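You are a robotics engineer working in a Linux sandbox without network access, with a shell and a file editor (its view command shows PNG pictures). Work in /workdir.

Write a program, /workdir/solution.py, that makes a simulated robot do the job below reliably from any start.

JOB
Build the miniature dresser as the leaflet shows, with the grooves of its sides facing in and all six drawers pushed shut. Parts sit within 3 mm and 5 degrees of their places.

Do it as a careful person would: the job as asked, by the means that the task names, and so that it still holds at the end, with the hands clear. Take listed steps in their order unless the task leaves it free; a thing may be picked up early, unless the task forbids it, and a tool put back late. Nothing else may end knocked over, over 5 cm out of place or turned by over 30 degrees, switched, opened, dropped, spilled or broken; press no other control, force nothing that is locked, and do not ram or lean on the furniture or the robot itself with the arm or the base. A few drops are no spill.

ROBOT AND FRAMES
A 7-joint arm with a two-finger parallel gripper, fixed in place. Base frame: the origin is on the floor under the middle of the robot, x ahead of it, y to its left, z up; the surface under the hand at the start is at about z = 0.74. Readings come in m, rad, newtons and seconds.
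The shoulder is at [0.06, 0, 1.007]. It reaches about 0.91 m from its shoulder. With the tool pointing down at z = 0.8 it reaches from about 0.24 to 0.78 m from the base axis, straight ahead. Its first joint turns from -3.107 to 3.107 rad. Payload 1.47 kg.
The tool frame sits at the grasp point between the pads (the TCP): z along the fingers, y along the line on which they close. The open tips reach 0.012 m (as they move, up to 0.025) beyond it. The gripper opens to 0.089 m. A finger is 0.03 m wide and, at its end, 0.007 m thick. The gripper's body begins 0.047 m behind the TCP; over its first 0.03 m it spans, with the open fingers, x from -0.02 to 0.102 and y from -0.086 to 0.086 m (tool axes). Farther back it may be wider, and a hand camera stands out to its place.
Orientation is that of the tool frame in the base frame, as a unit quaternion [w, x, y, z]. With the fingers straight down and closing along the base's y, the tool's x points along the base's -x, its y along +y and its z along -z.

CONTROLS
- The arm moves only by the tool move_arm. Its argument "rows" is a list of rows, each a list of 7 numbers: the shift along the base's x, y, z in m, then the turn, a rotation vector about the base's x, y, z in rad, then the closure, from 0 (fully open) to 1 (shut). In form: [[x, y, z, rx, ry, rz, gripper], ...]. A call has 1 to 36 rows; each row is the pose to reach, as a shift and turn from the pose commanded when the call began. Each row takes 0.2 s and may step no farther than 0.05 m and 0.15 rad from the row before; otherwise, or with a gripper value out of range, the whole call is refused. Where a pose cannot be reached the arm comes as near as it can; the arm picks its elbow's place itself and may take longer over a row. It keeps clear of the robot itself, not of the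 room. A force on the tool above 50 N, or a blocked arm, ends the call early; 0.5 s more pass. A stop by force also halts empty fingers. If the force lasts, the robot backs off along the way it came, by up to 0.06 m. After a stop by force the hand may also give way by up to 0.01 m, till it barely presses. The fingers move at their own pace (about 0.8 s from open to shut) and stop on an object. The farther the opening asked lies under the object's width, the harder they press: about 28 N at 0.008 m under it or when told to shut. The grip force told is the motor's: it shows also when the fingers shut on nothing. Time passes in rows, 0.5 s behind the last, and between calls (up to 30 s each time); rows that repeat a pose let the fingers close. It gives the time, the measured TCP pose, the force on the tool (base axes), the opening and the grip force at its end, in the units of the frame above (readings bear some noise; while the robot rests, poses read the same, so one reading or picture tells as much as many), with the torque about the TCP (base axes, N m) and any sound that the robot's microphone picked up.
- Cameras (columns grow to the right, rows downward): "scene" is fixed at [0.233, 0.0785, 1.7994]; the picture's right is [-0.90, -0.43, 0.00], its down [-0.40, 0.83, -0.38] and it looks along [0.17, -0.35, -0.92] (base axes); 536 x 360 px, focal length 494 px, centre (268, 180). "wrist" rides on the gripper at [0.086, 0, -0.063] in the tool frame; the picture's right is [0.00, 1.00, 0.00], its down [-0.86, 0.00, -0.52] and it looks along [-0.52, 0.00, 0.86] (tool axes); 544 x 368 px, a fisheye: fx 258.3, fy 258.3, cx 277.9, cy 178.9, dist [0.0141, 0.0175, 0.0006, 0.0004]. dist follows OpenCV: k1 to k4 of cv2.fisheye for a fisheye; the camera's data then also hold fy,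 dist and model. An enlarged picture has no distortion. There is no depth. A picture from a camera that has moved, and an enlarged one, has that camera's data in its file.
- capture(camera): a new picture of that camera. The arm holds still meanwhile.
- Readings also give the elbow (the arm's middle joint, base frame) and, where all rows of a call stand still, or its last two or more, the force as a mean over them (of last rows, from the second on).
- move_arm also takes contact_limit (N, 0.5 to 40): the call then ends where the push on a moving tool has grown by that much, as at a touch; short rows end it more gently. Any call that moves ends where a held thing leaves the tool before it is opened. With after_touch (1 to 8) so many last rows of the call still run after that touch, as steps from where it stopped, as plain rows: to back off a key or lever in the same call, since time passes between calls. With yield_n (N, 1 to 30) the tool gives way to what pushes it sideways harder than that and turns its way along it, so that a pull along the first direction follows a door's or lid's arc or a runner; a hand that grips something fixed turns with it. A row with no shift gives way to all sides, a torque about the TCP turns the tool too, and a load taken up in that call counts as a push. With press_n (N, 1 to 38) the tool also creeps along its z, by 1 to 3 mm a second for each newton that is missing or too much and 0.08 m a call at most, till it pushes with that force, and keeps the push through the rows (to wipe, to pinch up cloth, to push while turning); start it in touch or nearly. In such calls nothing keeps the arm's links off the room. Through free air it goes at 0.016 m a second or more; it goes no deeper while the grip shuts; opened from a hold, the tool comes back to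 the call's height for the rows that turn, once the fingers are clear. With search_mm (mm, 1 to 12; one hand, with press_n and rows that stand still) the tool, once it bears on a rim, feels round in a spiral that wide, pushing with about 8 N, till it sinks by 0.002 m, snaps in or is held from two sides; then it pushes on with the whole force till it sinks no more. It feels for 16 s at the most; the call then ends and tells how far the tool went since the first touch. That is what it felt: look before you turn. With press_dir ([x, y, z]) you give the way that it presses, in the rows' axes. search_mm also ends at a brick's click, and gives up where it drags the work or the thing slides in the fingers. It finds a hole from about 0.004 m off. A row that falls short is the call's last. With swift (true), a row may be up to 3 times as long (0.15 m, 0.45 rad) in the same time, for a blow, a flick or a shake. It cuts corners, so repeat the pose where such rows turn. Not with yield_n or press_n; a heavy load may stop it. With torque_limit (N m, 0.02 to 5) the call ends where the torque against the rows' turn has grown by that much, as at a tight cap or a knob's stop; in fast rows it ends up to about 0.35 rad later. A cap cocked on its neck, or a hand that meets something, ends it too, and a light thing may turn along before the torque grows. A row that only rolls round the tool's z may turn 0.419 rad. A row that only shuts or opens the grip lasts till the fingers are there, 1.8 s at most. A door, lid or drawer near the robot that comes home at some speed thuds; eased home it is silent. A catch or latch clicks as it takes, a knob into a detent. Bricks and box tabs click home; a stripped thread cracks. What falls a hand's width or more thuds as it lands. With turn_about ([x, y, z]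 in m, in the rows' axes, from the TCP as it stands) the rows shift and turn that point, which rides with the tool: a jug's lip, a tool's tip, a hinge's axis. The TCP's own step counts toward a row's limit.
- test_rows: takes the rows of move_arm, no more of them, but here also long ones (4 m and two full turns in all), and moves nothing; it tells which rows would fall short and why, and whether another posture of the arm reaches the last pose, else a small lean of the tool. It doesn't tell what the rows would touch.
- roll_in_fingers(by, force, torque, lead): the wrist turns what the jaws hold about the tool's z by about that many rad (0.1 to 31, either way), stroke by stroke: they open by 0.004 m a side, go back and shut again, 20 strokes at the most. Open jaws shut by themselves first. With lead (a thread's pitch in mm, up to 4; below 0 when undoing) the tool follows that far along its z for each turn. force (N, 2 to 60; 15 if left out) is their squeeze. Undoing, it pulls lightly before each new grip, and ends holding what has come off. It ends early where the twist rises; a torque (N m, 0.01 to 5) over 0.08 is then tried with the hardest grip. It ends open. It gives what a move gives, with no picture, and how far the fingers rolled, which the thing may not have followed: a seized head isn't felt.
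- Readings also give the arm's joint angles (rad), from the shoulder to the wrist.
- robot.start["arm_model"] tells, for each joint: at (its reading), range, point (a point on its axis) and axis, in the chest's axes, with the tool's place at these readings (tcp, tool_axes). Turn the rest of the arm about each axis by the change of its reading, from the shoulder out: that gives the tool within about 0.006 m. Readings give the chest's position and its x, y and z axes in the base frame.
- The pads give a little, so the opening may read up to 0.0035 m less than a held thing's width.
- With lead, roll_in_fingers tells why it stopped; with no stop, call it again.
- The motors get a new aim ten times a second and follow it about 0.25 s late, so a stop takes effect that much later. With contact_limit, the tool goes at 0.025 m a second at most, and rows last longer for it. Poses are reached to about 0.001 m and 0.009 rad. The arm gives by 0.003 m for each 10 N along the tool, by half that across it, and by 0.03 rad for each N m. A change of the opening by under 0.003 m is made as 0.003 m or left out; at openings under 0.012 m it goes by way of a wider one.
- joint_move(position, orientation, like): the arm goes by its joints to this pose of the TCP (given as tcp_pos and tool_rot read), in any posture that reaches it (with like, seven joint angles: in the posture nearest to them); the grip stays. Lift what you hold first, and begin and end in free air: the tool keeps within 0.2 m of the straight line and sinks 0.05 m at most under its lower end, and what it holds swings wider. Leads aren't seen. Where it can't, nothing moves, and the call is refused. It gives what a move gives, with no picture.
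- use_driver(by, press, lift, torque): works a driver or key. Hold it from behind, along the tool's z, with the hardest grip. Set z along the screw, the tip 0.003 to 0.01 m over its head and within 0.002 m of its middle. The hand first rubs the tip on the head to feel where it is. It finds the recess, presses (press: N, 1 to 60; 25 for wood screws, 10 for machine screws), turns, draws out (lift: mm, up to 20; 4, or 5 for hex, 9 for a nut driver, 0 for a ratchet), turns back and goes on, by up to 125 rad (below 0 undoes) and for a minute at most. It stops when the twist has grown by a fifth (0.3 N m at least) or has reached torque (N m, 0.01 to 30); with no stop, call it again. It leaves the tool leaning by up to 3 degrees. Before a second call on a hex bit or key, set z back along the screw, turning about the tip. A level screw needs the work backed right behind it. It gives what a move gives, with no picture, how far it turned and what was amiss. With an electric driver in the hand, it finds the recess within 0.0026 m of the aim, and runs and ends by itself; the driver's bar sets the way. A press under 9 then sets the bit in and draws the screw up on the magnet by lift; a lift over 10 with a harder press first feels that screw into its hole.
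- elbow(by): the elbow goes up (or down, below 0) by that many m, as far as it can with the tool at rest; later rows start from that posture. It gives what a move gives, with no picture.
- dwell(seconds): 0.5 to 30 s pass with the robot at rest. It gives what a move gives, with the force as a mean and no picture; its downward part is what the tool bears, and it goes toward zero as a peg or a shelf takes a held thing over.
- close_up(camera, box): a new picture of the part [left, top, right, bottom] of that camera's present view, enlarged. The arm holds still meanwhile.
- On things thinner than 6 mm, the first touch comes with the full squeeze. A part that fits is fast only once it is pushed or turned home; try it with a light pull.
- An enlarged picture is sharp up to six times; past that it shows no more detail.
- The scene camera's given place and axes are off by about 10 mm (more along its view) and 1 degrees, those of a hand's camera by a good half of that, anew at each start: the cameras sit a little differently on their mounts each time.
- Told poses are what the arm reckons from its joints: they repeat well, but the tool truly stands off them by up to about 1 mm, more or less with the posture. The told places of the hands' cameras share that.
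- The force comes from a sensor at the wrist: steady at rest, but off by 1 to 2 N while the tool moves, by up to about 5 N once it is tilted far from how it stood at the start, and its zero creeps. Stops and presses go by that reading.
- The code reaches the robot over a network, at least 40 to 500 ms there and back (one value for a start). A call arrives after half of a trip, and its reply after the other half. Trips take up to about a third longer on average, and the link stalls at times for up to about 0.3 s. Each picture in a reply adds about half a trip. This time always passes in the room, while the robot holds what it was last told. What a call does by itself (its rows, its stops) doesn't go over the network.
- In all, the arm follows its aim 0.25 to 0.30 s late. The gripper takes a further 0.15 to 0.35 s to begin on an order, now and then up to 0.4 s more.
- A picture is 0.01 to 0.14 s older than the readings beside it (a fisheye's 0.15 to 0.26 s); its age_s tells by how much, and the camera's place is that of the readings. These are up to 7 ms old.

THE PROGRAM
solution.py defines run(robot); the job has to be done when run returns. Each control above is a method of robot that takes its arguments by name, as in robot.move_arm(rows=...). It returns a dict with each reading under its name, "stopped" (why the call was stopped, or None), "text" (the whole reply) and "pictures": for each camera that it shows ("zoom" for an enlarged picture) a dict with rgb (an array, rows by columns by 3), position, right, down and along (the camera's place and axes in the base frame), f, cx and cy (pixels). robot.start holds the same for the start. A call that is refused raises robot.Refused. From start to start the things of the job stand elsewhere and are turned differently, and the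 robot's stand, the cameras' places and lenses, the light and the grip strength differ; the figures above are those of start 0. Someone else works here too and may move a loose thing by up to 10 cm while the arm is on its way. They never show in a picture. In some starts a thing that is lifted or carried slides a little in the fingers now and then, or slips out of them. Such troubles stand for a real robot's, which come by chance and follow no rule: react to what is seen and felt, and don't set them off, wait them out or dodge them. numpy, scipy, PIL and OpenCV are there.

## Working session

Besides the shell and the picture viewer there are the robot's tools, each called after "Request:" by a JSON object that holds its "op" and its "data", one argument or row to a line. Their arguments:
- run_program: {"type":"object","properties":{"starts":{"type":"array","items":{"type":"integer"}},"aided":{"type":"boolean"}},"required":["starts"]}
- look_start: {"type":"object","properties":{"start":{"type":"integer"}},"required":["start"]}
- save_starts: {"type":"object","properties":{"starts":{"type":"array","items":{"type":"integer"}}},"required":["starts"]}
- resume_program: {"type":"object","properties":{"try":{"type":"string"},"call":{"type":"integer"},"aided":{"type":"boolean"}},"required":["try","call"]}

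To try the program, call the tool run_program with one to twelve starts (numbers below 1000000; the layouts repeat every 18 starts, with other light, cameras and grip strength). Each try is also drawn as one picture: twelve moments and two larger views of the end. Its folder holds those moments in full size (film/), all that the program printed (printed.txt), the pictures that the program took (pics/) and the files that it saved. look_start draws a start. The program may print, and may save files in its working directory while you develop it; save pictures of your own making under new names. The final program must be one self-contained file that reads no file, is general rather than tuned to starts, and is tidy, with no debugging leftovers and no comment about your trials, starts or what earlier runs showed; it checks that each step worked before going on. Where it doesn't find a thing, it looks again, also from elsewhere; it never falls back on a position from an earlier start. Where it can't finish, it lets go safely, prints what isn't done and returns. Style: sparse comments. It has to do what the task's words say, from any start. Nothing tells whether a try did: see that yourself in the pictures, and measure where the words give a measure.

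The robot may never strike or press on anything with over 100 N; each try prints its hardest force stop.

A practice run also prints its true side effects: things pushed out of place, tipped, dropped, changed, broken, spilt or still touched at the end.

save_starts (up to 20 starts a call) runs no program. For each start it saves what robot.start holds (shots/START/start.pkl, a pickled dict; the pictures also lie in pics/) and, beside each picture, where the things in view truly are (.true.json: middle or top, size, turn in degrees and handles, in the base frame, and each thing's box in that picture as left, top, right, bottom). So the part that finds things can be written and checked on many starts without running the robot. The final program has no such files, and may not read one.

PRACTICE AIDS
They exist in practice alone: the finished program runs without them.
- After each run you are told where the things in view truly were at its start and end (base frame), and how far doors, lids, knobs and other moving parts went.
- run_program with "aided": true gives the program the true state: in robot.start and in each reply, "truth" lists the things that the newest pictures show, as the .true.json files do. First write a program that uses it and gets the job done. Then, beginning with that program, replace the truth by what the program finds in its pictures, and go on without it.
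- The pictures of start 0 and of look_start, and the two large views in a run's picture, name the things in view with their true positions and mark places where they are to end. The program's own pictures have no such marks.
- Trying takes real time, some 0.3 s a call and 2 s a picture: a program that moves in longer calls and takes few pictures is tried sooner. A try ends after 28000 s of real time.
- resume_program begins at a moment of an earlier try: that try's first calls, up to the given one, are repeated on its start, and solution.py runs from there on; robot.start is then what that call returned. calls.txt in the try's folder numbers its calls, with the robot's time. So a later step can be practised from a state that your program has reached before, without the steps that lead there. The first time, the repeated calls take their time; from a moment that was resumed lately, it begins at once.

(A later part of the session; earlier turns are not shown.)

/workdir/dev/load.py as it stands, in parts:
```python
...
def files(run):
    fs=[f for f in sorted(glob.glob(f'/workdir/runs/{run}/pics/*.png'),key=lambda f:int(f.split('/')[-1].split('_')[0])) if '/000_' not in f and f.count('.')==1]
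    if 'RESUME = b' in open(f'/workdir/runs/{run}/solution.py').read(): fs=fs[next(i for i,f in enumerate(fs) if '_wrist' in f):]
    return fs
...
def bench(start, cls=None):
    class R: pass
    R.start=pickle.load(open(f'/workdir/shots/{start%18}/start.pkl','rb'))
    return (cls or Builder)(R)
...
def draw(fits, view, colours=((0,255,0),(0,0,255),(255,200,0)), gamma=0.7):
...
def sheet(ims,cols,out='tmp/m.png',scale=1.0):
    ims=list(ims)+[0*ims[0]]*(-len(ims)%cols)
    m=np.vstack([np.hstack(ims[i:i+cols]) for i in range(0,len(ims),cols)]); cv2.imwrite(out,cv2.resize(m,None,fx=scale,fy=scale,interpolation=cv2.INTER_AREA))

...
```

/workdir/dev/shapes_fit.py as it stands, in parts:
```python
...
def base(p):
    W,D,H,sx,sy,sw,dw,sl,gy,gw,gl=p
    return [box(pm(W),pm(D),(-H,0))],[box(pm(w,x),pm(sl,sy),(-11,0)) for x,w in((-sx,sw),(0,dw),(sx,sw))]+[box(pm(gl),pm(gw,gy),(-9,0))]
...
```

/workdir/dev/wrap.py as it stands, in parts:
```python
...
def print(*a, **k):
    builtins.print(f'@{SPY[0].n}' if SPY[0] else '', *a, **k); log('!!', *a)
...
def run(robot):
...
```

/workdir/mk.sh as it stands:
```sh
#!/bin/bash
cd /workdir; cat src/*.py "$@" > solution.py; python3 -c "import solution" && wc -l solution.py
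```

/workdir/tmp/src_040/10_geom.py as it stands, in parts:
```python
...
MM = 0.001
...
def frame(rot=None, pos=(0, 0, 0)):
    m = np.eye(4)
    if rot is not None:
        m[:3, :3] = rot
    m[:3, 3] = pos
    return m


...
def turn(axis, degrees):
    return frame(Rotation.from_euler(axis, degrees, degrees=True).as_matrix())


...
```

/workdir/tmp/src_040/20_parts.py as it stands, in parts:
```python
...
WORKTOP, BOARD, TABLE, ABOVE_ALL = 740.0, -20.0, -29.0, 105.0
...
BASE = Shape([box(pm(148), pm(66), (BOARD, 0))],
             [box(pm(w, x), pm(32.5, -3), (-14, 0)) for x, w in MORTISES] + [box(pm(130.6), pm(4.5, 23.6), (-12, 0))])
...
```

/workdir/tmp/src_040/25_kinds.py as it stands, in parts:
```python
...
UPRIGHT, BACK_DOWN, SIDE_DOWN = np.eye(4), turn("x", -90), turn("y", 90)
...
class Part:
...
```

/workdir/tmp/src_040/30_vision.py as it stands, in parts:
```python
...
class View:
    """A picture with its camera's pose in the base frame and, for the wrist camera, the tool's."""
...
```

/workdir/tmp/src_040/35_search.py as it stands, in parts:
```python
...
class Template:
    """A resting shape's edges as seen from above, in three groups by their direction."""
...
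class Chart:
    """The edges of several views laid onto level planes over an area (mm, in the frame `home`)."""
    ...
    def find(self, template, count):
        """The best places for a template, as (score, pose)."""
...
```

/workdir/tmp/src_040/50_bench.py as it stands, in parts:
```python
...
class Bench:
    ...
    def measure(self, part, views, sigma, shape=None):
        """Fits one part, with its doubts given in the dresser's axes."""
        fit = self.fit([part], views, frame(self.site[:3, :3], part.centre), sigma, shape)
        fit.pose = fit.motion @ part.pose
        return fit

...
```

Request:
{"op": "run_program", "data": {
  "starts": [108,109,110,111,112,113,114,115,116,117]
}}

```text
start 108: the program ran to its end; ended at 1229 s after 716 calls; force stops 0; side effects: none; picture: runs/040_start108/film.png
truly, at the start (base frame, m): dresser side middle [0.506, -0.152, 0.805], turned -135.0 degrees; dresser divider middle [0.552, -0.106, 0.805], turned -135.0 degrees; dresser side middle [0.597, -0.06, 0.805], turned 45.0 degrees; dresser back middle [0.652, -0.129, 0.8], turned -135.0 degrees; dresser top middle [0.45, -0.062, 0.762], turned -135.0 degrees; gallery rail middle [0.576, 0.039, 0.763], turned -135.0 degrees; drawer shelf middle [0.23, -0.279, 0.76], turned -135.0 degrees; drawer shelf middle [0.173, -0.336, 0.76], turned -135.0 degrees; drawer shelf middle [0.117, -0.392, 0.76], turned -135.0 degrees; drawer shelf middle [0.06, -0.449, 0.76], turned -135.0 degrees; miniature drawer middle [0.336, -0.493, 0.762], turned -139.0 degrees; miniature drawer middle [0.061, -0.344, 0.76], turned 50.0 degrees; miniature drawer middle [0.2, -0.603, 0.762], turned 15.0 degrees; miniature drawer middle [0.545, -0.204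, 0.762], turned 136.0 degrees; miniature drawer middle [0.23, -0.419, 0.762], turned -150.0 degrees; miniature drawer middle [0.094, -0.533, 0.762], turned -85.0 degrees
truly, at the end (base frame, m): dresser side middle [0.48, -0.253, 0.813], turned -135.0 degrees; dresser divider middle [0.437, -0.296, 0.813], turned -135.0 degrees; dresser side middle [0.393, -0.339, 0.813], turned 45.0 degrees; dresser top middle [0.438, -0.297, 0.863], turned -135.0 degrees; gallery rail middle [0.452, -0.311, 0.874], turned -135.0 degrees; drawer shelf middle [0.459, -0.274, 0.83], turned 45.0 degrees; drawer shelf middle [0.415, -0.318, 0.798], turned 45.0 degrees; drawer shelf middle [0.459, -0.274, 0.798], turned -135.0 degrees; drawer shelf middle [0.415, -0.318, 0.83], turned 45.0 degrees; miniature drawer middle [0.458, -0.273, 0.845], turned -135.0 degrees; miniature drawer middle [0.455, -0.271, 0.782], turned -135.0 degrees; miniature drawer middle [0.411, -0.314, 0.813], turned -135.0 degrees; miniature drawer middle [0.411, -0.314, 0.782], turned -135.0 degrees; miniature drawer middle [0.411, -0.315, 0.845], turned -135.0 degrees; miniature drawer middle [0.456, -0.271, 0.813], turned -135.0 degrees; dresser plinth middle [0.439, -0.298, 0.759], turned -135.0 degrees
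top: the arm was stopped on its way (stopped in row 6: the held thing left the tool; the commanded pose is now the measured one)
upper left drawer: the arm was stopped on its way (stopped in row 18: the held thing left the tool; the commanded pose is now the measured one)
The dresser is built and its drawers are shut.

start 109: the program ran to its end; ended at 308 s after 118 calls; force stops 0; side effects: none; picture: runs/040_start109/film.png
truly, at the start (base frame, m): dresser side middle [0.223, 0.576, 0.805], turned -45.0 degrees; dresser divider middle [0.177, 0.622, 0.805], turned -45.0 degrees; dresser side middle [0.131, 0.668, 0.805], turned 135.0 degrees; dresser back middle [0.2, 0.723, 0.8], turned -45.0 degrees; dresser top middle [0.132, 0.521, 0.762], turned -45.0 degrees; gallery rail middle [0.032, 0.647, 0.763], turned -45.0 degrees; drawer shelf middle [0.35, 0.301, 0.76], turned -45.0 degrees; drawer shelf middle [0.407, 0.244, 0.76], turned -45.0 degrees; drawer shelf middle [0.463, 0.187, 0.76], turned -45.0 degrees; drawer shelf middle [0.52, 0.131, 0.76], turned -45.0 degrees; miniature drawer middle [0.625, 0.165, 0.761], turned 104.0 degrees; miniature drawer middle [0.582, 0.371, 0.762], turned -66.0 degrees; miniature drawer middle [0.676, 0.249, 0.762], turned -180.0 degrees; miniature drawer middle [0.438, 0.342, 0.762], turned 2.0 degrees; miniature drawer middle [0.276, 0.335, 0.762], turned 110.0 degrees; miniature drawer middle [0.542, 0.226, 0.762], turned -137.0 degrees
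truly, at the end (base frame, m): dresser side middle [0.223, 0.576, 0.805], turned -45.0 degrees; dresser divider middle [0.177, 0.622, 0.805], turned -45.0 degrees; dresser side middle [0.131, 0.668, 0.805], turned 135.0 degrees; dresser back middle [0.2, 0.723, 0.8], turned -45.0 degrees; dresser top middle [0.132, 0.521, 0.762], turned -45.0 degrees; gallery rail middle [0.032, 0.647, 0.763], turned -45.0 degrees; drawer shelf middle [0.35, 0.301, 0.76], turned -45.0 degrees; drawer shelf middle [0.407, 0.244, 0.76], turned -45.0 degrees; drawer shelf middle [0.463, 0.187, 0.76], turned -45.0 degrees; drawer shelf middle [0.52, 0.131, 0.76], turned -45.0 degrees; miniature drawer middle [0.625, 0.165, 0.761], turned 104.0 degrees; miniature drawer middle [0.582, 0.371, 0.762], turned -66.0 degrees; miniature drawer middle [0.676, 0.249, 0.762], turned -180.0 degrees; miniature drawer middle [0.438, 0.342, 0.762], turned 2.0 degrees; miniature drawer middle [0.276, 0.335, 0.762], turned 110.0 degrees; miniature drawer middle [0.542, 0.226, 0.762], turned -137.0 degrees
Stopped: the dresser's base wasn't found.
Not done: left side, right side, divider, back, top, lower left shelf, lower right shelf, upper left shelf, upper right shelf, bottom left drawer, bottom right drawer, middle left drawer, middle right drawer, upper left drawer, upper right drawer, rail.

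start 110: the program ran to its end; ended at 586 s after 321 calls; force stops 0; side effects: none; picture: runs/040_start110/film.png
truly, at the start (base frame, m): dresser side middle [0.415, 0.35, 0.805], turned -90.0 degrees; dresser divider middle [0.415, 0.415, 0.805], turned -90.0 degrees; dresser side middle [0.415, 0.48, 0.805], turned 90.0 degrees; dresser back middle [0.502, 0.47, 0.8], turned -90.0 degrees; dresser top middle [0.312, 0.375, 0.762], turned -90.0 degrees; gallery rail middle [0.33, 0.535, 0.763], turned -90.0 degrees; drawer shelf middle [0.31, 0.065, 0.76], turned -90.0 degrees; drawer shelf middle [0.31, -0.015, 0.76], turned -90.0 degrees; drawer shelf middle [0.31, -0.095, 0.76], turned -90.0 degrees; drawer shelf middle [0.31, -0.175, 0.76], turned -90.0 degrees; miniature drawer middle [0.518, 0.065, 0.762], turned -151.0 degrees; miniature drawer middle [0.262, 0.138, 0.762], turned 177.0 degrees; miniature drawer middle [0.576, -0.162, 0.76], turned -166.0 degrees; miniature drawer middle [0.413, -0.005, 0.762], turned -164.0 degrees; miniature drawer middle [0.432, -0.229, 0.76], turned -164.0 degrees; miniature drawer middle [0.399, -0.132, 0.762], turned 111.0 degrees
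truly, at the end (base frame, m): dresser side middle [0.465, 0.261, 0.813], turned -90.0 degrees; dresser divider middle [0.415, 0.415, 0.805], turned -90.0 degrees; dresser side middle [0.533, 0.254, 0.753], turned 22.0 degrees; dresser back middle [0.501, 0.47, 0.8], turned -90.0 degrees; dresser top middle [0.312, 0.375, 0.762], turned -90.0 degrees; gallery rail middle [0.33, 0.535, 0.763], turned -90.0 degrees; drawer shelf middle [0.51, 0.05, 0.751], turned -90.0 degrees; drawer shelf middle [0.31, -0.015, 0.76], turned -90.0 degrees; drawer shelf middle [0.31, -0.095, 0.76], turned -90.0 degrees; drawer shelf middle [0.31, -0.175, 0.76], turned -90.0 degrees; miniature drawer middle [0.523, -0.07, 0.762], turned -150.0 degrees; miniature drawer middle [0.262, 0.138, 0.762], turned 177.0 degrees; miniature drawer middle [0.576, -0.162, 0.76], turned -166.0 degrees; miniature drawer middle [0.418, -0.011, 0.762], turned -150.0 degrees; miniature drawer middle [0.432, -0.229, 0.76], turned -164.0 degrees; miniature drawer middle [0.399, -0.132, 0.762], turned 111.0 degrees
right side: the arm was stopped on its way (stopped in row 13: the held thing left the tool; the commanded pose is now the measured one)
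right side: the fingers didn't get hold of the shelf
right side: the fingers didn't get hold of the shelf
right side: the fingers didn't get hold of the shelf
right side: the fingers didn't get hold of the shelf
right side: the fingers didn't get hold of the shelf
right side: the fingers didn't get hold of the shelf
Stopped: the right side couldn't be fitted.
Not done: right side, divider, back, top, lower left shelf, lower right shelf, upper left shelf, upper right shelf, bottom left drawer, bottom right drawer, middle left drawer, middle right drawer, upper left drawer, upper right drawer, rail.

start 111: the program ran to its end; ended at 1636 s after 867 calls; force stops 0; side effects: none; picture: runs/040_start111/film.png
truly, at the start (base frame, m): dresser side middle [0.117, 0.612, 0.805], turned -45.0 degrees; dresser divider middle [0.071, 0.658, 0.805], turned -45.0 degrees; dresser side middle [0.025, 0.704, 0.805], turned 135.0 degrees; dresser back middle [0.094, 0.758, 0.8], turned -45.0 degrees; dresser top middle [0.026, 0.556, 0.762], turned -45.0 degrees; gallery rail middle [-0.074, 0.682, 0.763], turned -45.0 degrees; drawer shelf middle [0.244, 0.336, 0.76], turned -45.0 degrees; drawer shelf middle [0.301, 0.279, 0.76], turned -45.0 degrees; drawer shelf middle [0.357, 0.223, 0.76], turned -45.0 degrees; drawer shelf middle [0.414, 0.166, 0.76], turned -45.0 degrees; miniature drawer middle [0.378, 0.476, 0.762], turned 28.0 degrees; miniature drawer middle [0.142, 0.395, 0.762], turned -156.0 degrees; miniature drawer middle [0.459, 0.387, 0.762], turned 20.0 degrees; miniature drawer middle [0.216, 0.256, 0.76], turned 33.0 degrees; miniature drawer middle [0.397, 0.326, 0.762], turned -45.0 degrees; miniature drawer middle [0.546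, 0.238, 0.762], turned -20.0 degrees
truly, at the end (base frame, m): dresser side middle [0.215, 0.581, 0.813], turned -44.0 degrees; dresser divider middle [0.259, 0.538, 0.813], turned -44.0 degrees; dresser side middle [0.303, 0.496, 0.813], turned 136.0 degrees; dresser top middle [0.26, 0.54, 0.863], turned -44.0 degrees; gallery rail middle [0.274, 0.554, 0.874], turned -44.0 degrees; drawer shelf middle [0.282, 0.518, 0.83], turned 136.0 degrees; drawer shelf middle [0.282, 0.517, 0.798], turned 136.0 degrees; drawer shelf middle [0.237, 0.561, 0.83], turned 136.0 degrees; drawer shelf middle [0.237, 0.561, 0.798], turned 136.0 degrees; miniature drawer middle [0.279, 0.514, 0.813], turned -44.0 degrees; miniature drawer middle [0.234, 0.557, 0.782], turned -44.0 degrees; miniature drawer middle [0.234, 0.557, 0.813], turned -44.0 degrees; miniature drawer middle [0.278, 0.514, 0.845], turned -44.0 degrees; miniature drawer middle [0.234, 0.558, 0.845], turned -44.0 degrees; miniature drawer middle [0.278, 0.514, 0.782], turned -44.0 degrees; dresser plinth middle [0.261, 0.54, 0.759], turned -44.0 degrees
back: it doesn't sit in its place
back: it doesn't sit in its place
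upper right drawer: the fingers didn't get hold of the drawer
The dresser is built and its drawers are shut.

start 112: the program ran to its end; ended at 1313 s after 677 calls; force stops 0; side effects: none; picture: runs/040_start112/film.png
truly, at the start (base frame, m): dresser side middle [0.415, 0.25, 0.805], turned -90.0 degrees; dresser divider middle [0.415, 0.315, 0.805], turned -90.0 degrees; dresser side middle [0.415, 0.38, 0.805], turned 90.0 degrees; dresser back middle [0.502, 0.37, 0.8], turned -90.0 degrees; dresser top middle [0.312, 0.275, 0.762], turned -90.0 degrees; gallery rail middle [0.33, 0.435, 0.763], turned -90.0 degrees; drawer shelf middle [0.31, -0.035, 0.76], turned -90.0 degrees; drawer shelf middle [0.31, -0.115, 0.76], turned -90.0 degrees; drawer shelf middle [0.31, -0.195, 0.76], turned -90.0 degrees; drawer shelf middle [0.31, -0.275, 0.76], turned -90.0 degrees; miniature drawer middle [0.413, -0.069, 0.762], turned -94.0 degrees; miniature drawer middle [0.551, -0.157, 0.762], turned 77.0 degrees; miniature drawer middle [0.551, -0.282, 0.762], turned -85.0 degrees; miniature drawer middle [0.279, 0.081, 0.762], turned -161.0 degrees; miniature drawer middle [0.231, -0.038, 0.759], turned -35.0 degrees; miniature drawer middle [0.392, -0.25, 0.762], turned 175.0 degrees
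truly, at the end (base frame, m): dresser side middle [0.466, 0.161, 0.813], turned -90.0 degrees; dresser divider middle [0.466, 0.1, 0.813], turned -90.0 degrees; dresser side middle [0.466, 0.039, 0.813], turned 90.0 degrees; dresser back middle [0.493, 0.1, 0.807], turned -90.0 degrees; dresser top middle [0.468, 0.1, 0.863], turned -90.0 degrees; gallery rail middle [0.487, 0.1, 0.874], turned -90.0 degrees; drawer shelf middle [0.467, 0.069, 0.83], turned 90.0 degrees; drawer shelf middle [0.467, 0.131, 0.83], turned 90.0 degrees; drawer shelf middle [0.467, 0.069, 0.798], turned 90.0 degrees; drawer shelf middle [0.467, 0.131, 0.798], turned -90.0 degrees; miniature drawer middle [0.462, 0.131, 0.845], turned -90.0 degrees; miniature drawer middle [0.462, 0.069, 0.782], turned -90.0 degrees; miniature drawer middle [0.463, 0.131, 0.813], turned -90.0 degrees; miniature drawer middle [0.462, 0.069, 0.813], turned -90.0 degrees; miniature drawer middle [0.462, 0.069, 0.845], turned -91.0 degrees; miniature drawer middle [0.462, 0.131, 0.782], turned -91.0 degrees
The dresser is built and its drawers are shut.

start 113: the program ran to its end; ended at 1462 s after 720 calls; force stops 0; side effects: none; picture: runs/040_start113/film.png
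truly, at the start (base frame, m): dresser side middle [0.223, 0.576, 0.805], turned -45.0 degrees; dresser divider middle [0.177, 0.622, 0.805], turned -45.0 degrees; dresser side middle [0.131, 0.668, 0.805], turned 135.0 degrees; dresser back middle [0.2, 0.723, 0.8], turned -45.0 degrees; dresser top middle [0.132, 0.521, 0.762], turned -45.0 degrees; gallery rail middle [0.032, 0.647, 0.763], turned -45.0 degrees; drawer shelf middle [0.35, 0.301, 0.76], turned -45.0 degrees; drawer shelf middle [0.407, 0.244, 0.76], turned -45.0 degrees; drawer shelf middle [0.463, 0.187, 0.76], turned -45.0 degrees; drawer shelf middle [0.52, 0.131, 0.76], turned -45.0 degrees; miniature drawer middle [0.506, 0.421, 0.762], turned -45.0 degrees; miniature drawer middle [0.559, 0.379, 0.762], turned -39.0 degrees; miniature drawer middle [0.695, 0.261, 0.762], turned -153.0 degrees; miniature drawer middle [0.236, 0.386, 0.762], turned -79.0 degrees; miniature drawer middle [0.503, 0.29, 0.762], turned -45.0 degrees; miniature drawer middle [0.618, 0.174, 0.762], turned 104.0 degrees
truly, at the end (base frame, m): dresser side middle [0.322, 0.549, 0.813], turned -45.0 degrees; dresser divider middle [0.365, 0.505, 0.813], turned -45.0 degrees; dresser side middle [0.408, 0.462, 0.813], turned 135.0 degrees; dresser back middle [0.384, 0.525, 0.807], turned 135.0 degrees; dresser top middle [0.366, 0.507, 0.863], turned -45.0 degrees; gallery rail middle [0.38, 0.52, 0.874], turned -45.0 degrees; drawer shelf middle [0.343, 0.528, 0.798], turned 135.0 degrees; drawer shelf middle [0.387, 0.484, 0.798], turned 135.0 degrees; drawer shelf middle [0.343, 0.528, 0.83], turned 135.0 degrees; drawer shelf middle [0.387, 0.484, 0.83], turned 135.0 degrees; miniature drawer middle [0.34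, 0.525, 0.845], turned -45.0 degrees; miniature drawer middle [0.384, 0.481, 0.845], turned -45.0 degrees; miniature drawer middle [0.384, 0.481, 0.782], turned -45.0 degrees; miniature drawer middle [0.34, 0.525, 0.782], turned -45.0 degrees; miniature drawer middle [0.384, 0.481, 0.813], turned -45.0 degrees; miniature drawer middle [0.34, 0.525, 0.813], turned -45.0 degrees
lower left shelf: the arm didn't get there (stopped in row 6: the held thing left the tool; the commanded pose is now the measured one)
lower left shelf: the arm didn't get there (stopped in row 5: the held thing left the tool; the commanded pose is now the measured one)
middle right drawer: the fingers didn't get hold of the drawer
upper left drawer: the arm was stopped on its way (stopped in row 5: the held thing left the tool; the commanded pose is now the measured one)
The dresser is built and its drawers are shut.

start 114: the program ran to its end; ended at 1313 s after 672 calls; force stops 0; side effects: none; picture: runs/040_start114/film.png
truly, at the start (base frame, m): dresser side middle [0.258, 0.541, 0.805], turned -45.0 degrees; dresser divider middle [0.212, 0.587, 0.805], turned -45.0 degrees; dresser side middle [0.166, 0.633, 0.805], turned 135.0 degrees; dresser back middle [0.235, 0.687, 0.8], turned -45.0 degrees; dresser top middle [0.168, 0.486, 0.762], turned -45.0 degrees; gallery rail middle [0.067, 0.612, 0.763], turned -45.0 degrees; drawer shelf middle [0.385, 0.265, 0.76], turned -45.0 degrees; drawer shelf middle [0.442, 0.209, 0.76], turned -45.0 degrees; drawer shelf middle [0.499, 0.152, 0.76], turned -45.0 degrees; drawer shelf middle [0.555, 0.095, 0.76], turned -45.0 degrees; miniature drawer middle [0.285, 0.32, 0.762], turned -104.0 degrees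; miniature drawer middle [0.535, 0.409, 0.762], turned -166.0 degrees; miniature drawer middle [0.728, 0.236, 0.762], turned -51.0 degrees; miniature drawer middle [0.443, 0.303, 0.762], turned 55.0 degrees; miniature drawer middle [0.556, 0.285, 0.762], turned -88.0 degrees; miniature drawer middle [0.581, 0.195, 0.762], turned 134.0 degrees
truly, at the end (base frame, m): dresser side middle [0.356, 0.514, 0.813], turned -45.0 degrees; dresser divider middle [0.399, 0.47, 0.813], turned -45.0 degrees; dresser side middle [0.443, 0.427, 0.813], turned 135.0 degrees; dresser top middle [0.401, 0.472, 0.863], turned -45.0 degrees; gallery rail middle [0.414, 0.486, 0.874], turned -45.0 degrees; drawer shelf middle [0.422, 0.449, 0.83], turned 135.0 degrees; drawer shelf middle [0.378, 0.493, 0.83], turned 135.0 degrees; drawer shelf middle [0.378, 0.493, 0.798], turned 135.0 degrees; drawer shelf middle [0.422, 0.449, 0.798], turned 135.0 degrees; miniature drawer middle [0.375, 0.49, 0.813], turned -45.0 degrees; miniature drawer middle [0.418, 0.445, 0.845], turned -45.0 degrees; miniature drawer middle [0.375, 0.49, 0.845], turned -44.0 degrees; miniature drawer middle [0.419, 0.446, 0.813], turned -44.0 degrees; miniature drawer middle [0.418, 0.445, 0.782], turned -45.0 degrees; miniature drawer middle [0.374, 0.489, 0.782], turned -45.0 degrees; dresser plinth middle [0.402, 0.472, 0.759], turned -45.0 degrees
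bottom left drawer: the drawer isn't where it was
The dresser is built and its drawers are shut.

start 115: the program ran to its end; ended at 960 s after 452 calls; force stops 0; side effects: none; picture: runs/040_start115/film.png
truly, at the start (base frame, m): dresser side middle [0.415, 0.2, 0.805], turned -90.0 degrees; dresser divider middle [0.415, 0.265, 0.805], turned -90.0 degrees; dresser side middle [0.415, 0.33, 0.805], turned 90.0 degrees; dresser back middle [0.502, 0.32, 0.8], turned -90.0 degrees; dresser top middle [0.312, 0.225, 0.762], turned -90.0 degrees; gallery rail middle [0.33, 0.385, 0.763], turned -90.0 degrees; drawer shelf middle [0.31, -0.085, 0.76], turned -90.0 degrees; drawer shelf middle [0.31, -0.165, 0.76], turned -90.0 degrees; drawer shelf middle [0.31, -0.245, 0.76], turned -90.0 degrees; drawer shelf middle [0.31, -0.325, 0.76], turned -90.0 degrees; miniature drawer middle [0.492, -0.092, 0.762], turned 48.0 degrees; miniature drawer middle [0.52, -0.276, 0.762], turned 178.0 degrees; miniature drawer middle [0.445, -0.383, 0.759], turned 32.0 degrees; miniature drawer middle [0.294, 0.076, 0.762], turned 62.0 degrees; miniature drawer middle [0.402, -0.14, 0.762], turned -100.0 degrees; miniature drawer middle [0.386, -0.247, 0.762], turned 27.0 degrees
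truly, at the end (base frame, m): dresser side middle [0.466, 0.112, 0.813], turned -90.0 degrees; dresser divider middle [0.417, 0.41, 0.754], turned -167.0 degrees; dresser side middle [0.465, -0.01, 0.813], turned 90.0 degrees; dresser back middle [0.5, 0.32, 0.8], turned -90.0 degrees; dresser top middle [0.311, 0.225, 0.762], turned -89.0 degrees; gallery rail middle [0.33, 0.385, 0.763], turned -90.0 degrees; drawer shelf middle [0.31, -0.085, 0.76], turned -90.0 degrees; drawer shelf middle [0.31, -0.165, 0.76], turned -90.0 degrees; drawer shelf middle [0.31, -0.245, 0.76], turned -90.0 degrees; drawer shelf middle [0.31, -0.325, 0.76], turned -90.0 degrees; miniature drawer middle [0.492, -0.092, 0.762], turned 48.0 degrees; miniature drawer middle [0.52, -0.276, 0.762], turned 178.0 degrees; miniature drawer middle [0.445, -0.383, 0.759], turned 32.0 degrees; miniature drawer middle [0.294, 0.076, 0.762], turned 62.0 degrees; miniature drawer middle [0.402, -0.14, 0.762], turned -100.0 degrees; miniature drawer middle [0.386, -0.247, 0.762], turned 27.0 degrees
divider: the arm was stopped on its way (stopped in row 7: the held thing left the tool; the commanded pose is now the measured one)
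divider: the divider isn't seen in the fingers
divider: the divider isn't seen in the fingers
divider: the divider isn't seen in the fingers
divider: the divider isn't seen in the fingers
divider: the divider isn't seen in the fingers
divider: the divider isn't seen in the fingers
Stopped: the divider couldn't be fitted.
Not done: divider, back, top, lower left shelf, lower right shelf, upper left shelf, upper right shelf, bottom left drawer, bottom right drawer, middle left drawer, middle right drawer, upper left drawer, upper right drawer, rail.

start 116: the program ran to its end; ended at 265 s after 92 calls; force stops 0; side effects: none; picture: runs/040_start116/film.png
truly, at the start (base frame, m): dresser side middle [0.293, 0.576, 0.805], turned -45.0 degrees; dresser divider middle [0.247, 0.622, 0.805], turned -45.0 degrees; dresser side middle [0.202, 0.668, 0.805], turned 135.0 degrees; dresser back middle [0.27, 0.723, 0.8], turned -45.0 degrees; dresser top middle [0.203, 0.521, 0.762], turned -45.0 degrees; gallery rail middle [0.103, 0.647, 0.763], turned -45.0 degrees; drawer shelf middle [0.421, 0.301, 0.76], turned -45.0 degrees; drawer shelf middle [0.477, 0.244, 0.76], turned -45.0 degrees; drawer shelf middle [0.534, 0.187, 0.76], turned -45.0 degrees; drawer shelf middle [0.59, 0.131, 0.76], turned -45.0 degrees; miniature drawer middle [0.391, 0.646, 0.762], turned 139.0 degrees; miniature drawer middle [0.663, 0.374, 0.762], turned -39.0 degrees; miniature drawer middle [0.776, 0.251, 0.762], turned 43.0 degrees; miniature drawer middle [0.476, 0.374, 0.762], turned 154.0 degrees; miniature drawer middle [0.599, 0.291, 0.762], turned 51.0 degrees; miniature drawer middle [0.662, 0.221, 0.762], turned -9.0 degrees
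truly, at the end (base frame, m): dresser side middle [0.293, 0.576, 0.805], turned -45.0 degrees; dresser divider middle [0.247, 0.622, 0.805], turned -45.0 degrees; dresser side middle [0.202, 0.668, 0.805], turned 135.0 degrees; dresser back middle [0.27, 0.723, 0.8], turned -45.0 degrees; dresser top middle [0.203, 0.521, 0.762], turned -45.0 degrees; gallery rail middle [0.103, 0.647, 0.763], turned -45.0 degrees; drawer shelf middle [0.421, 0.301, 0.76], turned -45.0 degrees; drawer shelf middle [0.477, 0.244, 0.76], turned -45.0 degrees; drawer shelf middle [0.534, 0.187, 0.76], turned -45.0 degrees; drawer shelf middle [0.59, 0.131, 0.76], turned -45.0 degrees; miniature drawer middle [0.391, 0.646, 0.762], turned 139.0 degrees; miniature drawer middle [0.663, 0.374, 0.762], turned -39.0 degrees; miniature drawer middle [0.776, 0.251, 0.762], turned 43.0 degrees; miniature drawer middle [0.476, 0.374, 0.762], turned 154.0 degrees; miniature drawer middle [0.599, 0.291, 0.762], turned 51.0 degrees; miniature drawer middle [0.662, 0.221, 0.762], turned -9.0 degrees
Stopped: the dresser's base wasn't found.
Not done: left side, right side, divider, back, top, lower left shelf, lower right shelf, upper left shelf, upper right shelf, bottom left drawer, bottom right drawer, middle left drawer, middle right drawer, upper left drawer, upper right drawer, rail.

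start 117: the program ran to its end; ended at 1066 s after 661 calls; force stops 0; side effects: none; picture: runs/040_start117/film.png
truly, at the start (base frame, m): dresser side middle [0.223, 0.576, 0.805], turned -45.0 degrees; dresser divider middle [0.177, 0.622, 0.805], turned -45.0 degrees; dresser side middle [0.131, 0.668, 0.805], turned 135.0 degrees; dresser back middle [0.2, 0.723, 0.8], turned -45.0 degrees; dresser top middle [0.132, 0.521, 0.762], turned -45.0 degrees; gallery rail middle [0.032, 0.647, 0.763], turned -45.0 degrees; drawer shelf middle [0.35, 0.301, 0.76], turned -45.0 degrees; drawer shelf middle [0.407, 0.244, 0.76], turned -45.0 degrees; drawer shelf middle [0.463, 0.187, 0.76], turned -45.0 degrees; drawer shelf middle [0.52, 0.131, 0.76], turned -45.0 degrees; miniature drawer middle [0.452, 0.379, 0.762], turned -38.0 degrees; miniature drawer middle [0.419, 0.144, 0.762], turned -135.0 degrees; miniature drawer middle [0.642, 0.387, 0.759], turned 80.0 degrees; miniature drawer middle [0.314, 0.636, 0.762], turned -81.0 degrees; miniature drawer middle [0.5, 0.323, 0.762], turned -124.0 degrees; miniature drawer middle [0.603, 0.19, 0.762], turned 147.0 degrees
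truly, at the end (base frame, m): dresser side middle [0.323, 0.549, 0.813], turned -44.0 degrees; dresser divider middle [0.367, 0.506, 0.813], turned -44.0 degrees; dresser side middle [0.41, 0.464, 0.813], turned 136.0 degrees; dresser top middle [0.368, 0.508, 0.863], turned -44.0 degrees; gallery rail middle [0.382, 0.522, 0.874], turned -44.0 degrees; drawer shelf middle [0.389, 0.486, 0.798], turned 136.0 degrees; drawer shelf middle [0.39, 0.486, 0.83], turned 136.0 degrees; drawer shelf middle [0.345, 0.529, 0.798], turned 136.0 degrees; drawer shelf middle [0.346, 0.529, 0.83], turned 136.0 degrees; miniature drawer middle [0.342, 0.526, 0.845], turned -44.0 degrees; miniature drawer middle [0.342, 0.525, 0.782], turned -44.0 degrees; miniature drawer middle [0.386, 0.482, 0.845], turned -44.0 degrees; miniature drawer middle [0.342, 0.525, 0.813], turned -44.0 degrees; miniature drawer middle [0.385, 0.482, 0.782], turned -44.0 degrees; miniature drawer middle [0.386, 0.482, 0.813], turned -44.0 degrees; dresser plinth middle [0.369, 0.508, 0.759], turned -44.0 degrees
upper left drawer: the fingers didn't get hold of the drawer
The dresser is built and its drawers are shut.
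```

```bash
cd /workdir && head -30 runs/040_start109/calls.txt | cut -c1-160; ls runs/040_start109/pics | grep png | head -40 | tr '\n' ' '; echo; ls runs/040_start116/pics | grep png | head -40 | tr '\n' ' '; python3 - <<'EOF'
import cv2,glob,numpy as np
ims=[]
for r in ('040_start109','040_start116'):
    fs=sorted(f for f in glob.glob(f'/workdir/runs/{r}/pics/*.png') if f.split('/')[-1].count('.')==1)
    for f in fs[:4]:
        im=cv2.imread(f); im=cv2.resize(im,(480,int(480*im.shape[0]/im.shape[1]))); c=np.zeros((480,480,3),np.uint8); c[:im.shape[0]]=im; cv2.putText(c,f.split('/')[-1],(4,470),0,0.6,(0,255,255),2); ims.append(c)
cv2.imwrite('/workdir/tmp/m.png',np.vstack([np.hstack(ims[:4]),np.hstack(ims[4:])]))
EOF
```

```text
1 5.3 s move_arm
2 6.6 s dwell
3 6.8 s close_up
4 11.4 s move_arm
5 12.7 s dwell
6 13.0 s close_up
7 17.5 s move_arm
8 18.8 s dwell
9 19.0 s close_up
10 25.4 s move_arm
11 26.9 s joint_move
12 27.2 s capture
13 28.6 s dwell
14 28.9 s close_up
15 34.3 s move_arm
16 35.8 s joint_move
17 37.1 s dwell
18 37.5 s close_up
19 39.6 s move_arm
20 40.9 s dwell
21 41.2 s close_up
22 44.9 s move_arm
23 46.2 s dwell
24 46.5 s close_up
25 51.5 s move_arm
26 52.9 s joint_move
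27 53.2 s capture
28 54.6 s dwell
29 54.9 s close_up
30 61.2 s move_arm
000_scene.png 000_wrist.png 004_zoom.png 008_zoom.png 012_zoom.png 016_scene.png 018_zoom.png 023_zoom.png 027_zoom.png 031_zoom.png 035_scene.png 037_zoom.png 041_zoom.png 045_zoom.png 050_scene.png 052_zoom.png 059_zoom.png 063_zoom.png 067_zoom.png 070_scene.png 072_zoom.png 079_zoom.png 084_zoom.png 088_scene.png 090_zoom.png 091_scene.png 093_zoom.png 094_scene.png 096_zoom.png 097_scene.png 099_zoom.png 100_scene.png 102_zoom.png 103_scene.png 105_zoom.png 106_scene.png 108_zoom.png 109_scene.png 111_zoom.png 112_scene.png 
000_scene.png 000_wrist.png 004_zoom.png 009_zoom.png 013_zoom.png 014_scene.png 016_zoom.png 020_zoom.png 024_zoom.png 028_zoom.png 031_scene.png 033_zoom.png 037_zoom.png 042_zoom.png 046_scene.png 048_zoom.png 049_scene.png 051_zoom.png 052_scene.png 054_zoom.png 055_scene.png 057_zoom.png 058_scene.png 060_zoom.png 061_scene.png 063_zoom.png 064_scene.png 066_zoom.png 067_scene.png 069_zoom.png 070_scene.png 072_zoom.png 073_scene.png 075_zoom.png 076_scene.png 078_zoom.png 079_scene.png 081_zoom.png 082_scene.png 084_zoom.png 
```

View /workdir/tmp/m.png

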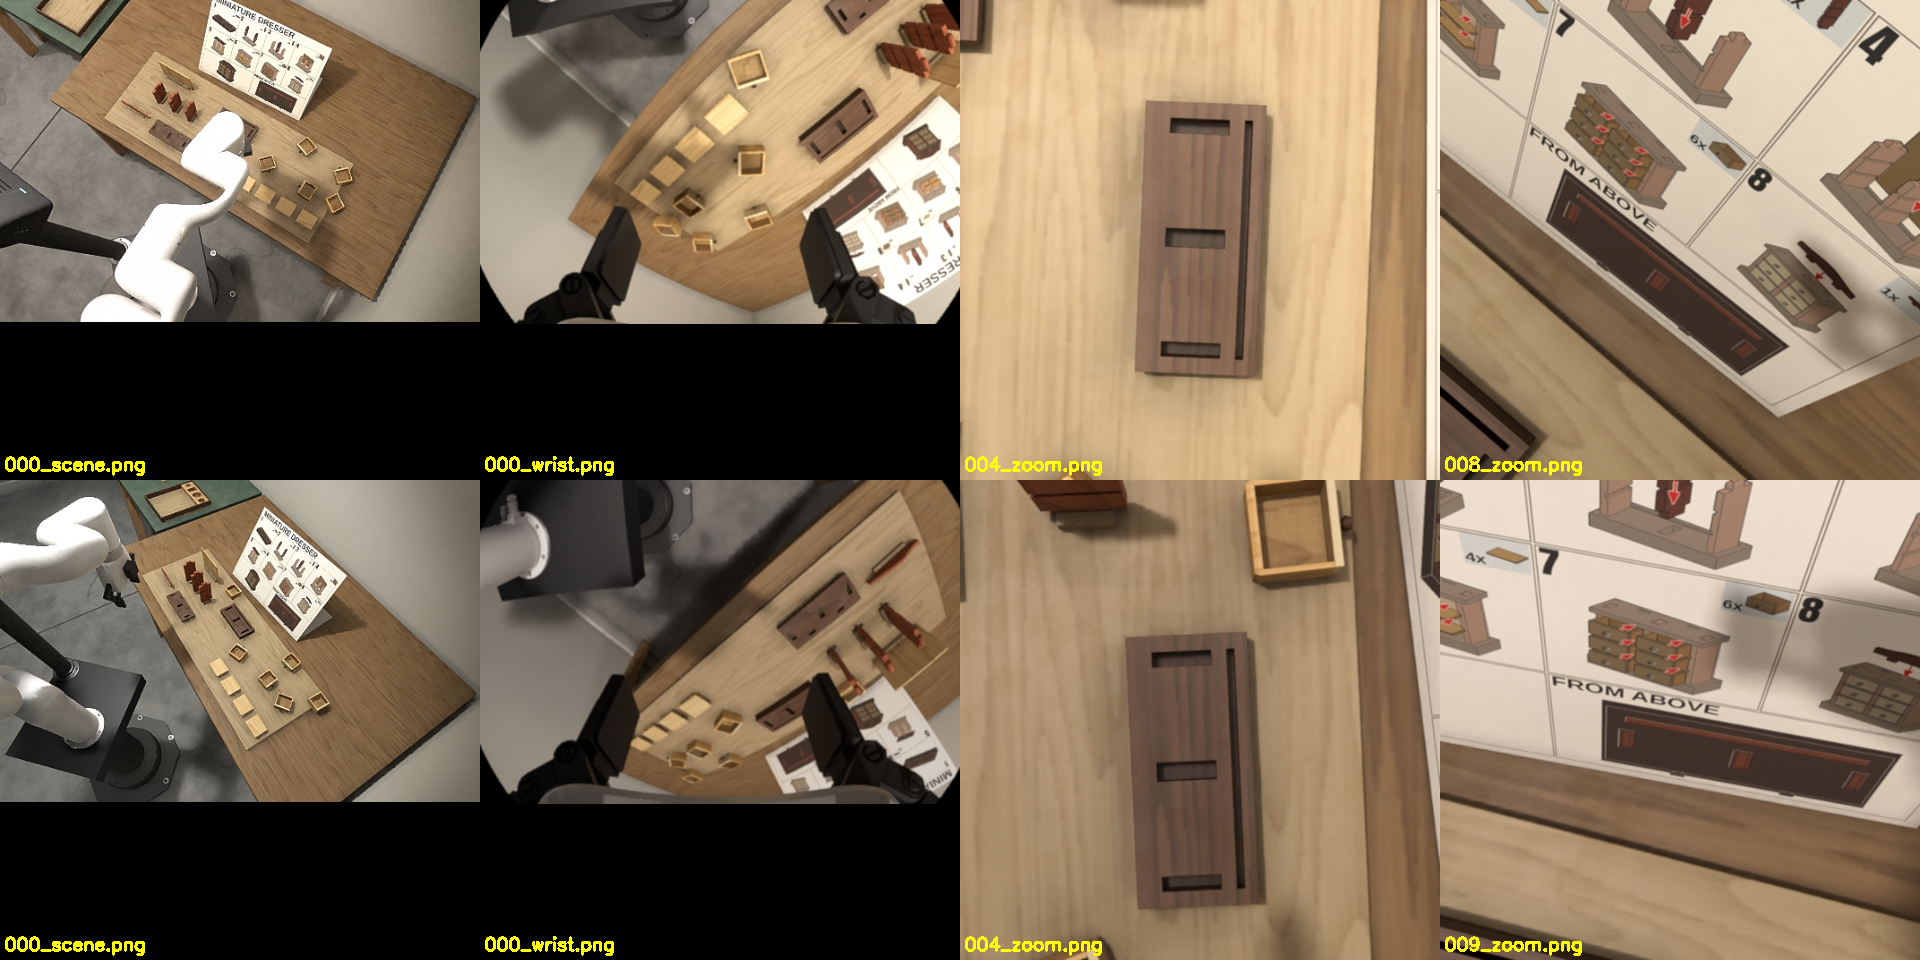

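```bash
cd /workdir && ./mk.sh dev/wrap.py && cat > tmp/t.py <<'EOF'
from dev.load import *
import os
def load(f):
    d=json.load(open(f[:-4]+'.json')); d['rgb']=np.array(Image.open(f).convert('RGB')); return d
T=Template(BASE,UPRIGHT)
def test(run,k):
    fs=[f for f in files(run) if 'zoom' in f]
    p=load(fs[k]); v=View(p); b=bench(int(run.split('start')[1]))
    c=v.pose; z=(WORKTOP-TABLE)*MM; s=(z-c[2,3])/c[2,2]; pos=c[:3,3]+s*c[:3,2]
    b.home=b.base.pose=frame(pos=pos)
    score,pose=Chart([v],b.home,((-160,160),(-160,160))).find(T,1)[0]
    fits=[b.measure(Part(b.base.kind,pose@turn('z',a)),[v],(2,2,5,.5,.5,1.5)) for a in (0,180)]
    best=max(fits,key=lambda f:f.support)
    again=b.measure(Part(b.base.kind,best.pose),[v],(2,2,5,.5,.5,1.5))
    print(run,k,f'chart {score:.2f}',[f'{f.support:.2f}/{f.balance:.2f}/{f.evidence:.0f}' for f in fits],f'again {again.support:.2f}',np.round(best.d[:3]/MM,1), np.round(best.pose[:3,3],3))
    return draw([best],v)
ims=[test(f'040_start{s}',0) for s in range(108,118)]
ims+=[test('040_start109',k) for k in range(1,14)]+[test('040_start116',k) for k in range(1,8)]
sheet([ims[1],ims[8],ims[0],ims[2]],4,scale=0.9)
EOF
python3 -m tmp.t
```

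```text
2152 solution.py
 040_start108 0 chart 0.21 ['0.59/0.35/56', '0.40/0.27/16'] again 0.59 [-1.1  0.9 -6.4] [ 0.45 -0.29  0.76]
 040_start109 0 chart 0.24 ['0.80/0.54/107', '0.52/0.34/46'] again 0.80 [ 0.1  0.1 -3.3] [0.37 0.51 0.77]
 040_start110 0 chart 0.23 ['0.63/0.37/62', '0.41/0.28/12'] again 0.63 [-0.7  0.4 -5.2] [0.47 0.22 0.76]
 040_start111 0 chart 0.28 ['0.89/0.58/117', '0.60/0.39/56'] again 0.89 [-0.3  0.   4.6] [0.26 0.54 0.77]
 040_start112 0 chart 0.26 ['0.62/0.35/65', '0.40/0.27/12'] again 0.62 [ 0.  -0.6 -1.5] [0.47 0.11 0.77]
 040_start113 0 chart 0.22 ['0.59/0.34/61', '0.39/0.28/12'] again 0.59 [-0.6 -0.6 -1.5] [0.37 0.52 0.77]
 040_start114 0 chart 0.26 ['0.87/0.57/130', '0.59/0.40/61'] again 0.87 [-1.1  0.5 11.2] [0.4  0.47 0.78]
 040_start115 0 chart 0.24 ['0.80/0.50/120', '0.53/0.34/54'] again 0.80 [-0.6 -0.1 10.5] [0.46 0.05 0.78]
 040_start116 0 chart 0.22 ['0.59/0.35/58', '0.39/0.27/11'] again 0.59 [ 0.6  1.  -1.6] [0.42 0.52 0.77]
 040_start117 0 chart 0.19 ['0.76/0.51/115', '0.48/0.32/45'] again 0.76 [1.3 0.7 8.6] [0.37 0.5  0.78]
 040_start109 1 chart 0.16 ['0.36/0.23/8', '0.33/0.25/-1'] again 0.38 [ 0.3 -0.1 -1.3] [0.51 0.66 0.77]
 040_start109 2 chart 0.14 ['0.31/0.25/-2', '0.36/0.27/17'] again 0.37 [ -2.   -0.7 -15.3] [0.13 0.52 0.75]
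 040_start109 3 chart 0.33 ['0.48/0.30/24', '0.44/0.28/22'] again 0.53 [ 2.5  2.4 -1.4] [0.13 0.52 0.77]
 040_start109 4 chart 0.23 ['0.57/0.35/57', '0.37/0.28/8'] again 0.57 [ 0.4  0.4 -3.4] [0.36 0.51 0.77]
 040_start109 5 chart 0.22 ['0.55/0.33/51', '0.35/0.26/5'] again 0.55 [-1.1 -0.8 -3.2] [0.36 0.51 0.77]
 040_start109 6 chart 0.16 ['0.31/0.24/-3', '0.32/0.24/-5'] again 0.32 [-0.3  0.9  3.9] [0.56 0.66 0.77]
 040_start109 7 chart 0.19 ['0.23/0.18/-17', '0.20/0.17/-24'] again 0.23 [ 0.6  1.1 -1.7] [0.39 0.   0.77]
 040_start109 8 chart 0.23 ['0.80/0.55/114', '0.53/0.34/48'] again 0.80 [-0.3  0.5 -3.5] [0.37 0.51 0.77]
 040_start109 9 chart 0.15 ['0.29/0.24/-5', '0.23/0.20/-26'] again 0.29 [-0.3  0.5  4.4] [0.57 0.65 0.77]
 040_start109 10 chart 0.20 ['0.16/0.16/-25', '0.17/0.13/-22'] again 0.18 [0.1 2.2 5.8] [-0.1   0.42  0.78]
 040_start109 11 chart 0.23 ['0.60/0.35/58', '0.39/0.26/13'] again 0.60 [ 0.7  0.5 -2.9] [0.37 0.51 0.77]
 040_start109 12 chart 0.15 ['0.38/0.23/11', '0.34/0.24/1'] again 0.40 [ 1.4 -0.9 -2.4] [0.51 0.66 0.77]
 040_start109 13 chart 0.15 ['0.34/0.26/13', '0.33/0.26/0'] again 0.36 [  0.3   0.5 -14.6] [0.13 0.53 0.75]
 040_start116 1 chart 0.14 ['0.25/0.20/-21', '0.23/0.19/-24'] again 0.26 [-0.4  2.5  8.7] [0.6  0.67 0.78]
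 040_start116 2 chart 0.13 ['0.29/0.21/0', '0.21/0.18/-24'] again 0.29 [ 0.2 -0.2 -2.9] [0.2  0.54 0.77]
 040_start116 3 chart 0.17 ['0.27/0.23/1', '0.28/0.23/5'] again 0.36 [ 1.5  2.4 -3.9] [0.2  0.53 0.77]
 040_start116 4 chart 0.24 ['0.56/0.35/51', '0.37/0.26/8'] again 0.56 [ 0.3  0.8 -2.1] [0.43 0.52 0.77]
 040_start116 5 chart 0.14 ['0.25/0.19/-18', '0.25/0.18/-16'] again 0.25 [-0.8  0.9  8.6] [0.6  0.67 0.78]
 040_start116 6 chart 0.25 ['0.55/0.34/49', '0.35/0.25/3'] again 0.55 [ 0.3 -0.2 -1.8] [0.43 0.52 0.77]
 040_start116 7 chart 0.21 ['0.20/0.20/-12', '0.19/0.18/-14'] again 0.23 [ 0.3 -1.3 -2.1] [0.5  0.21 0.77]
```

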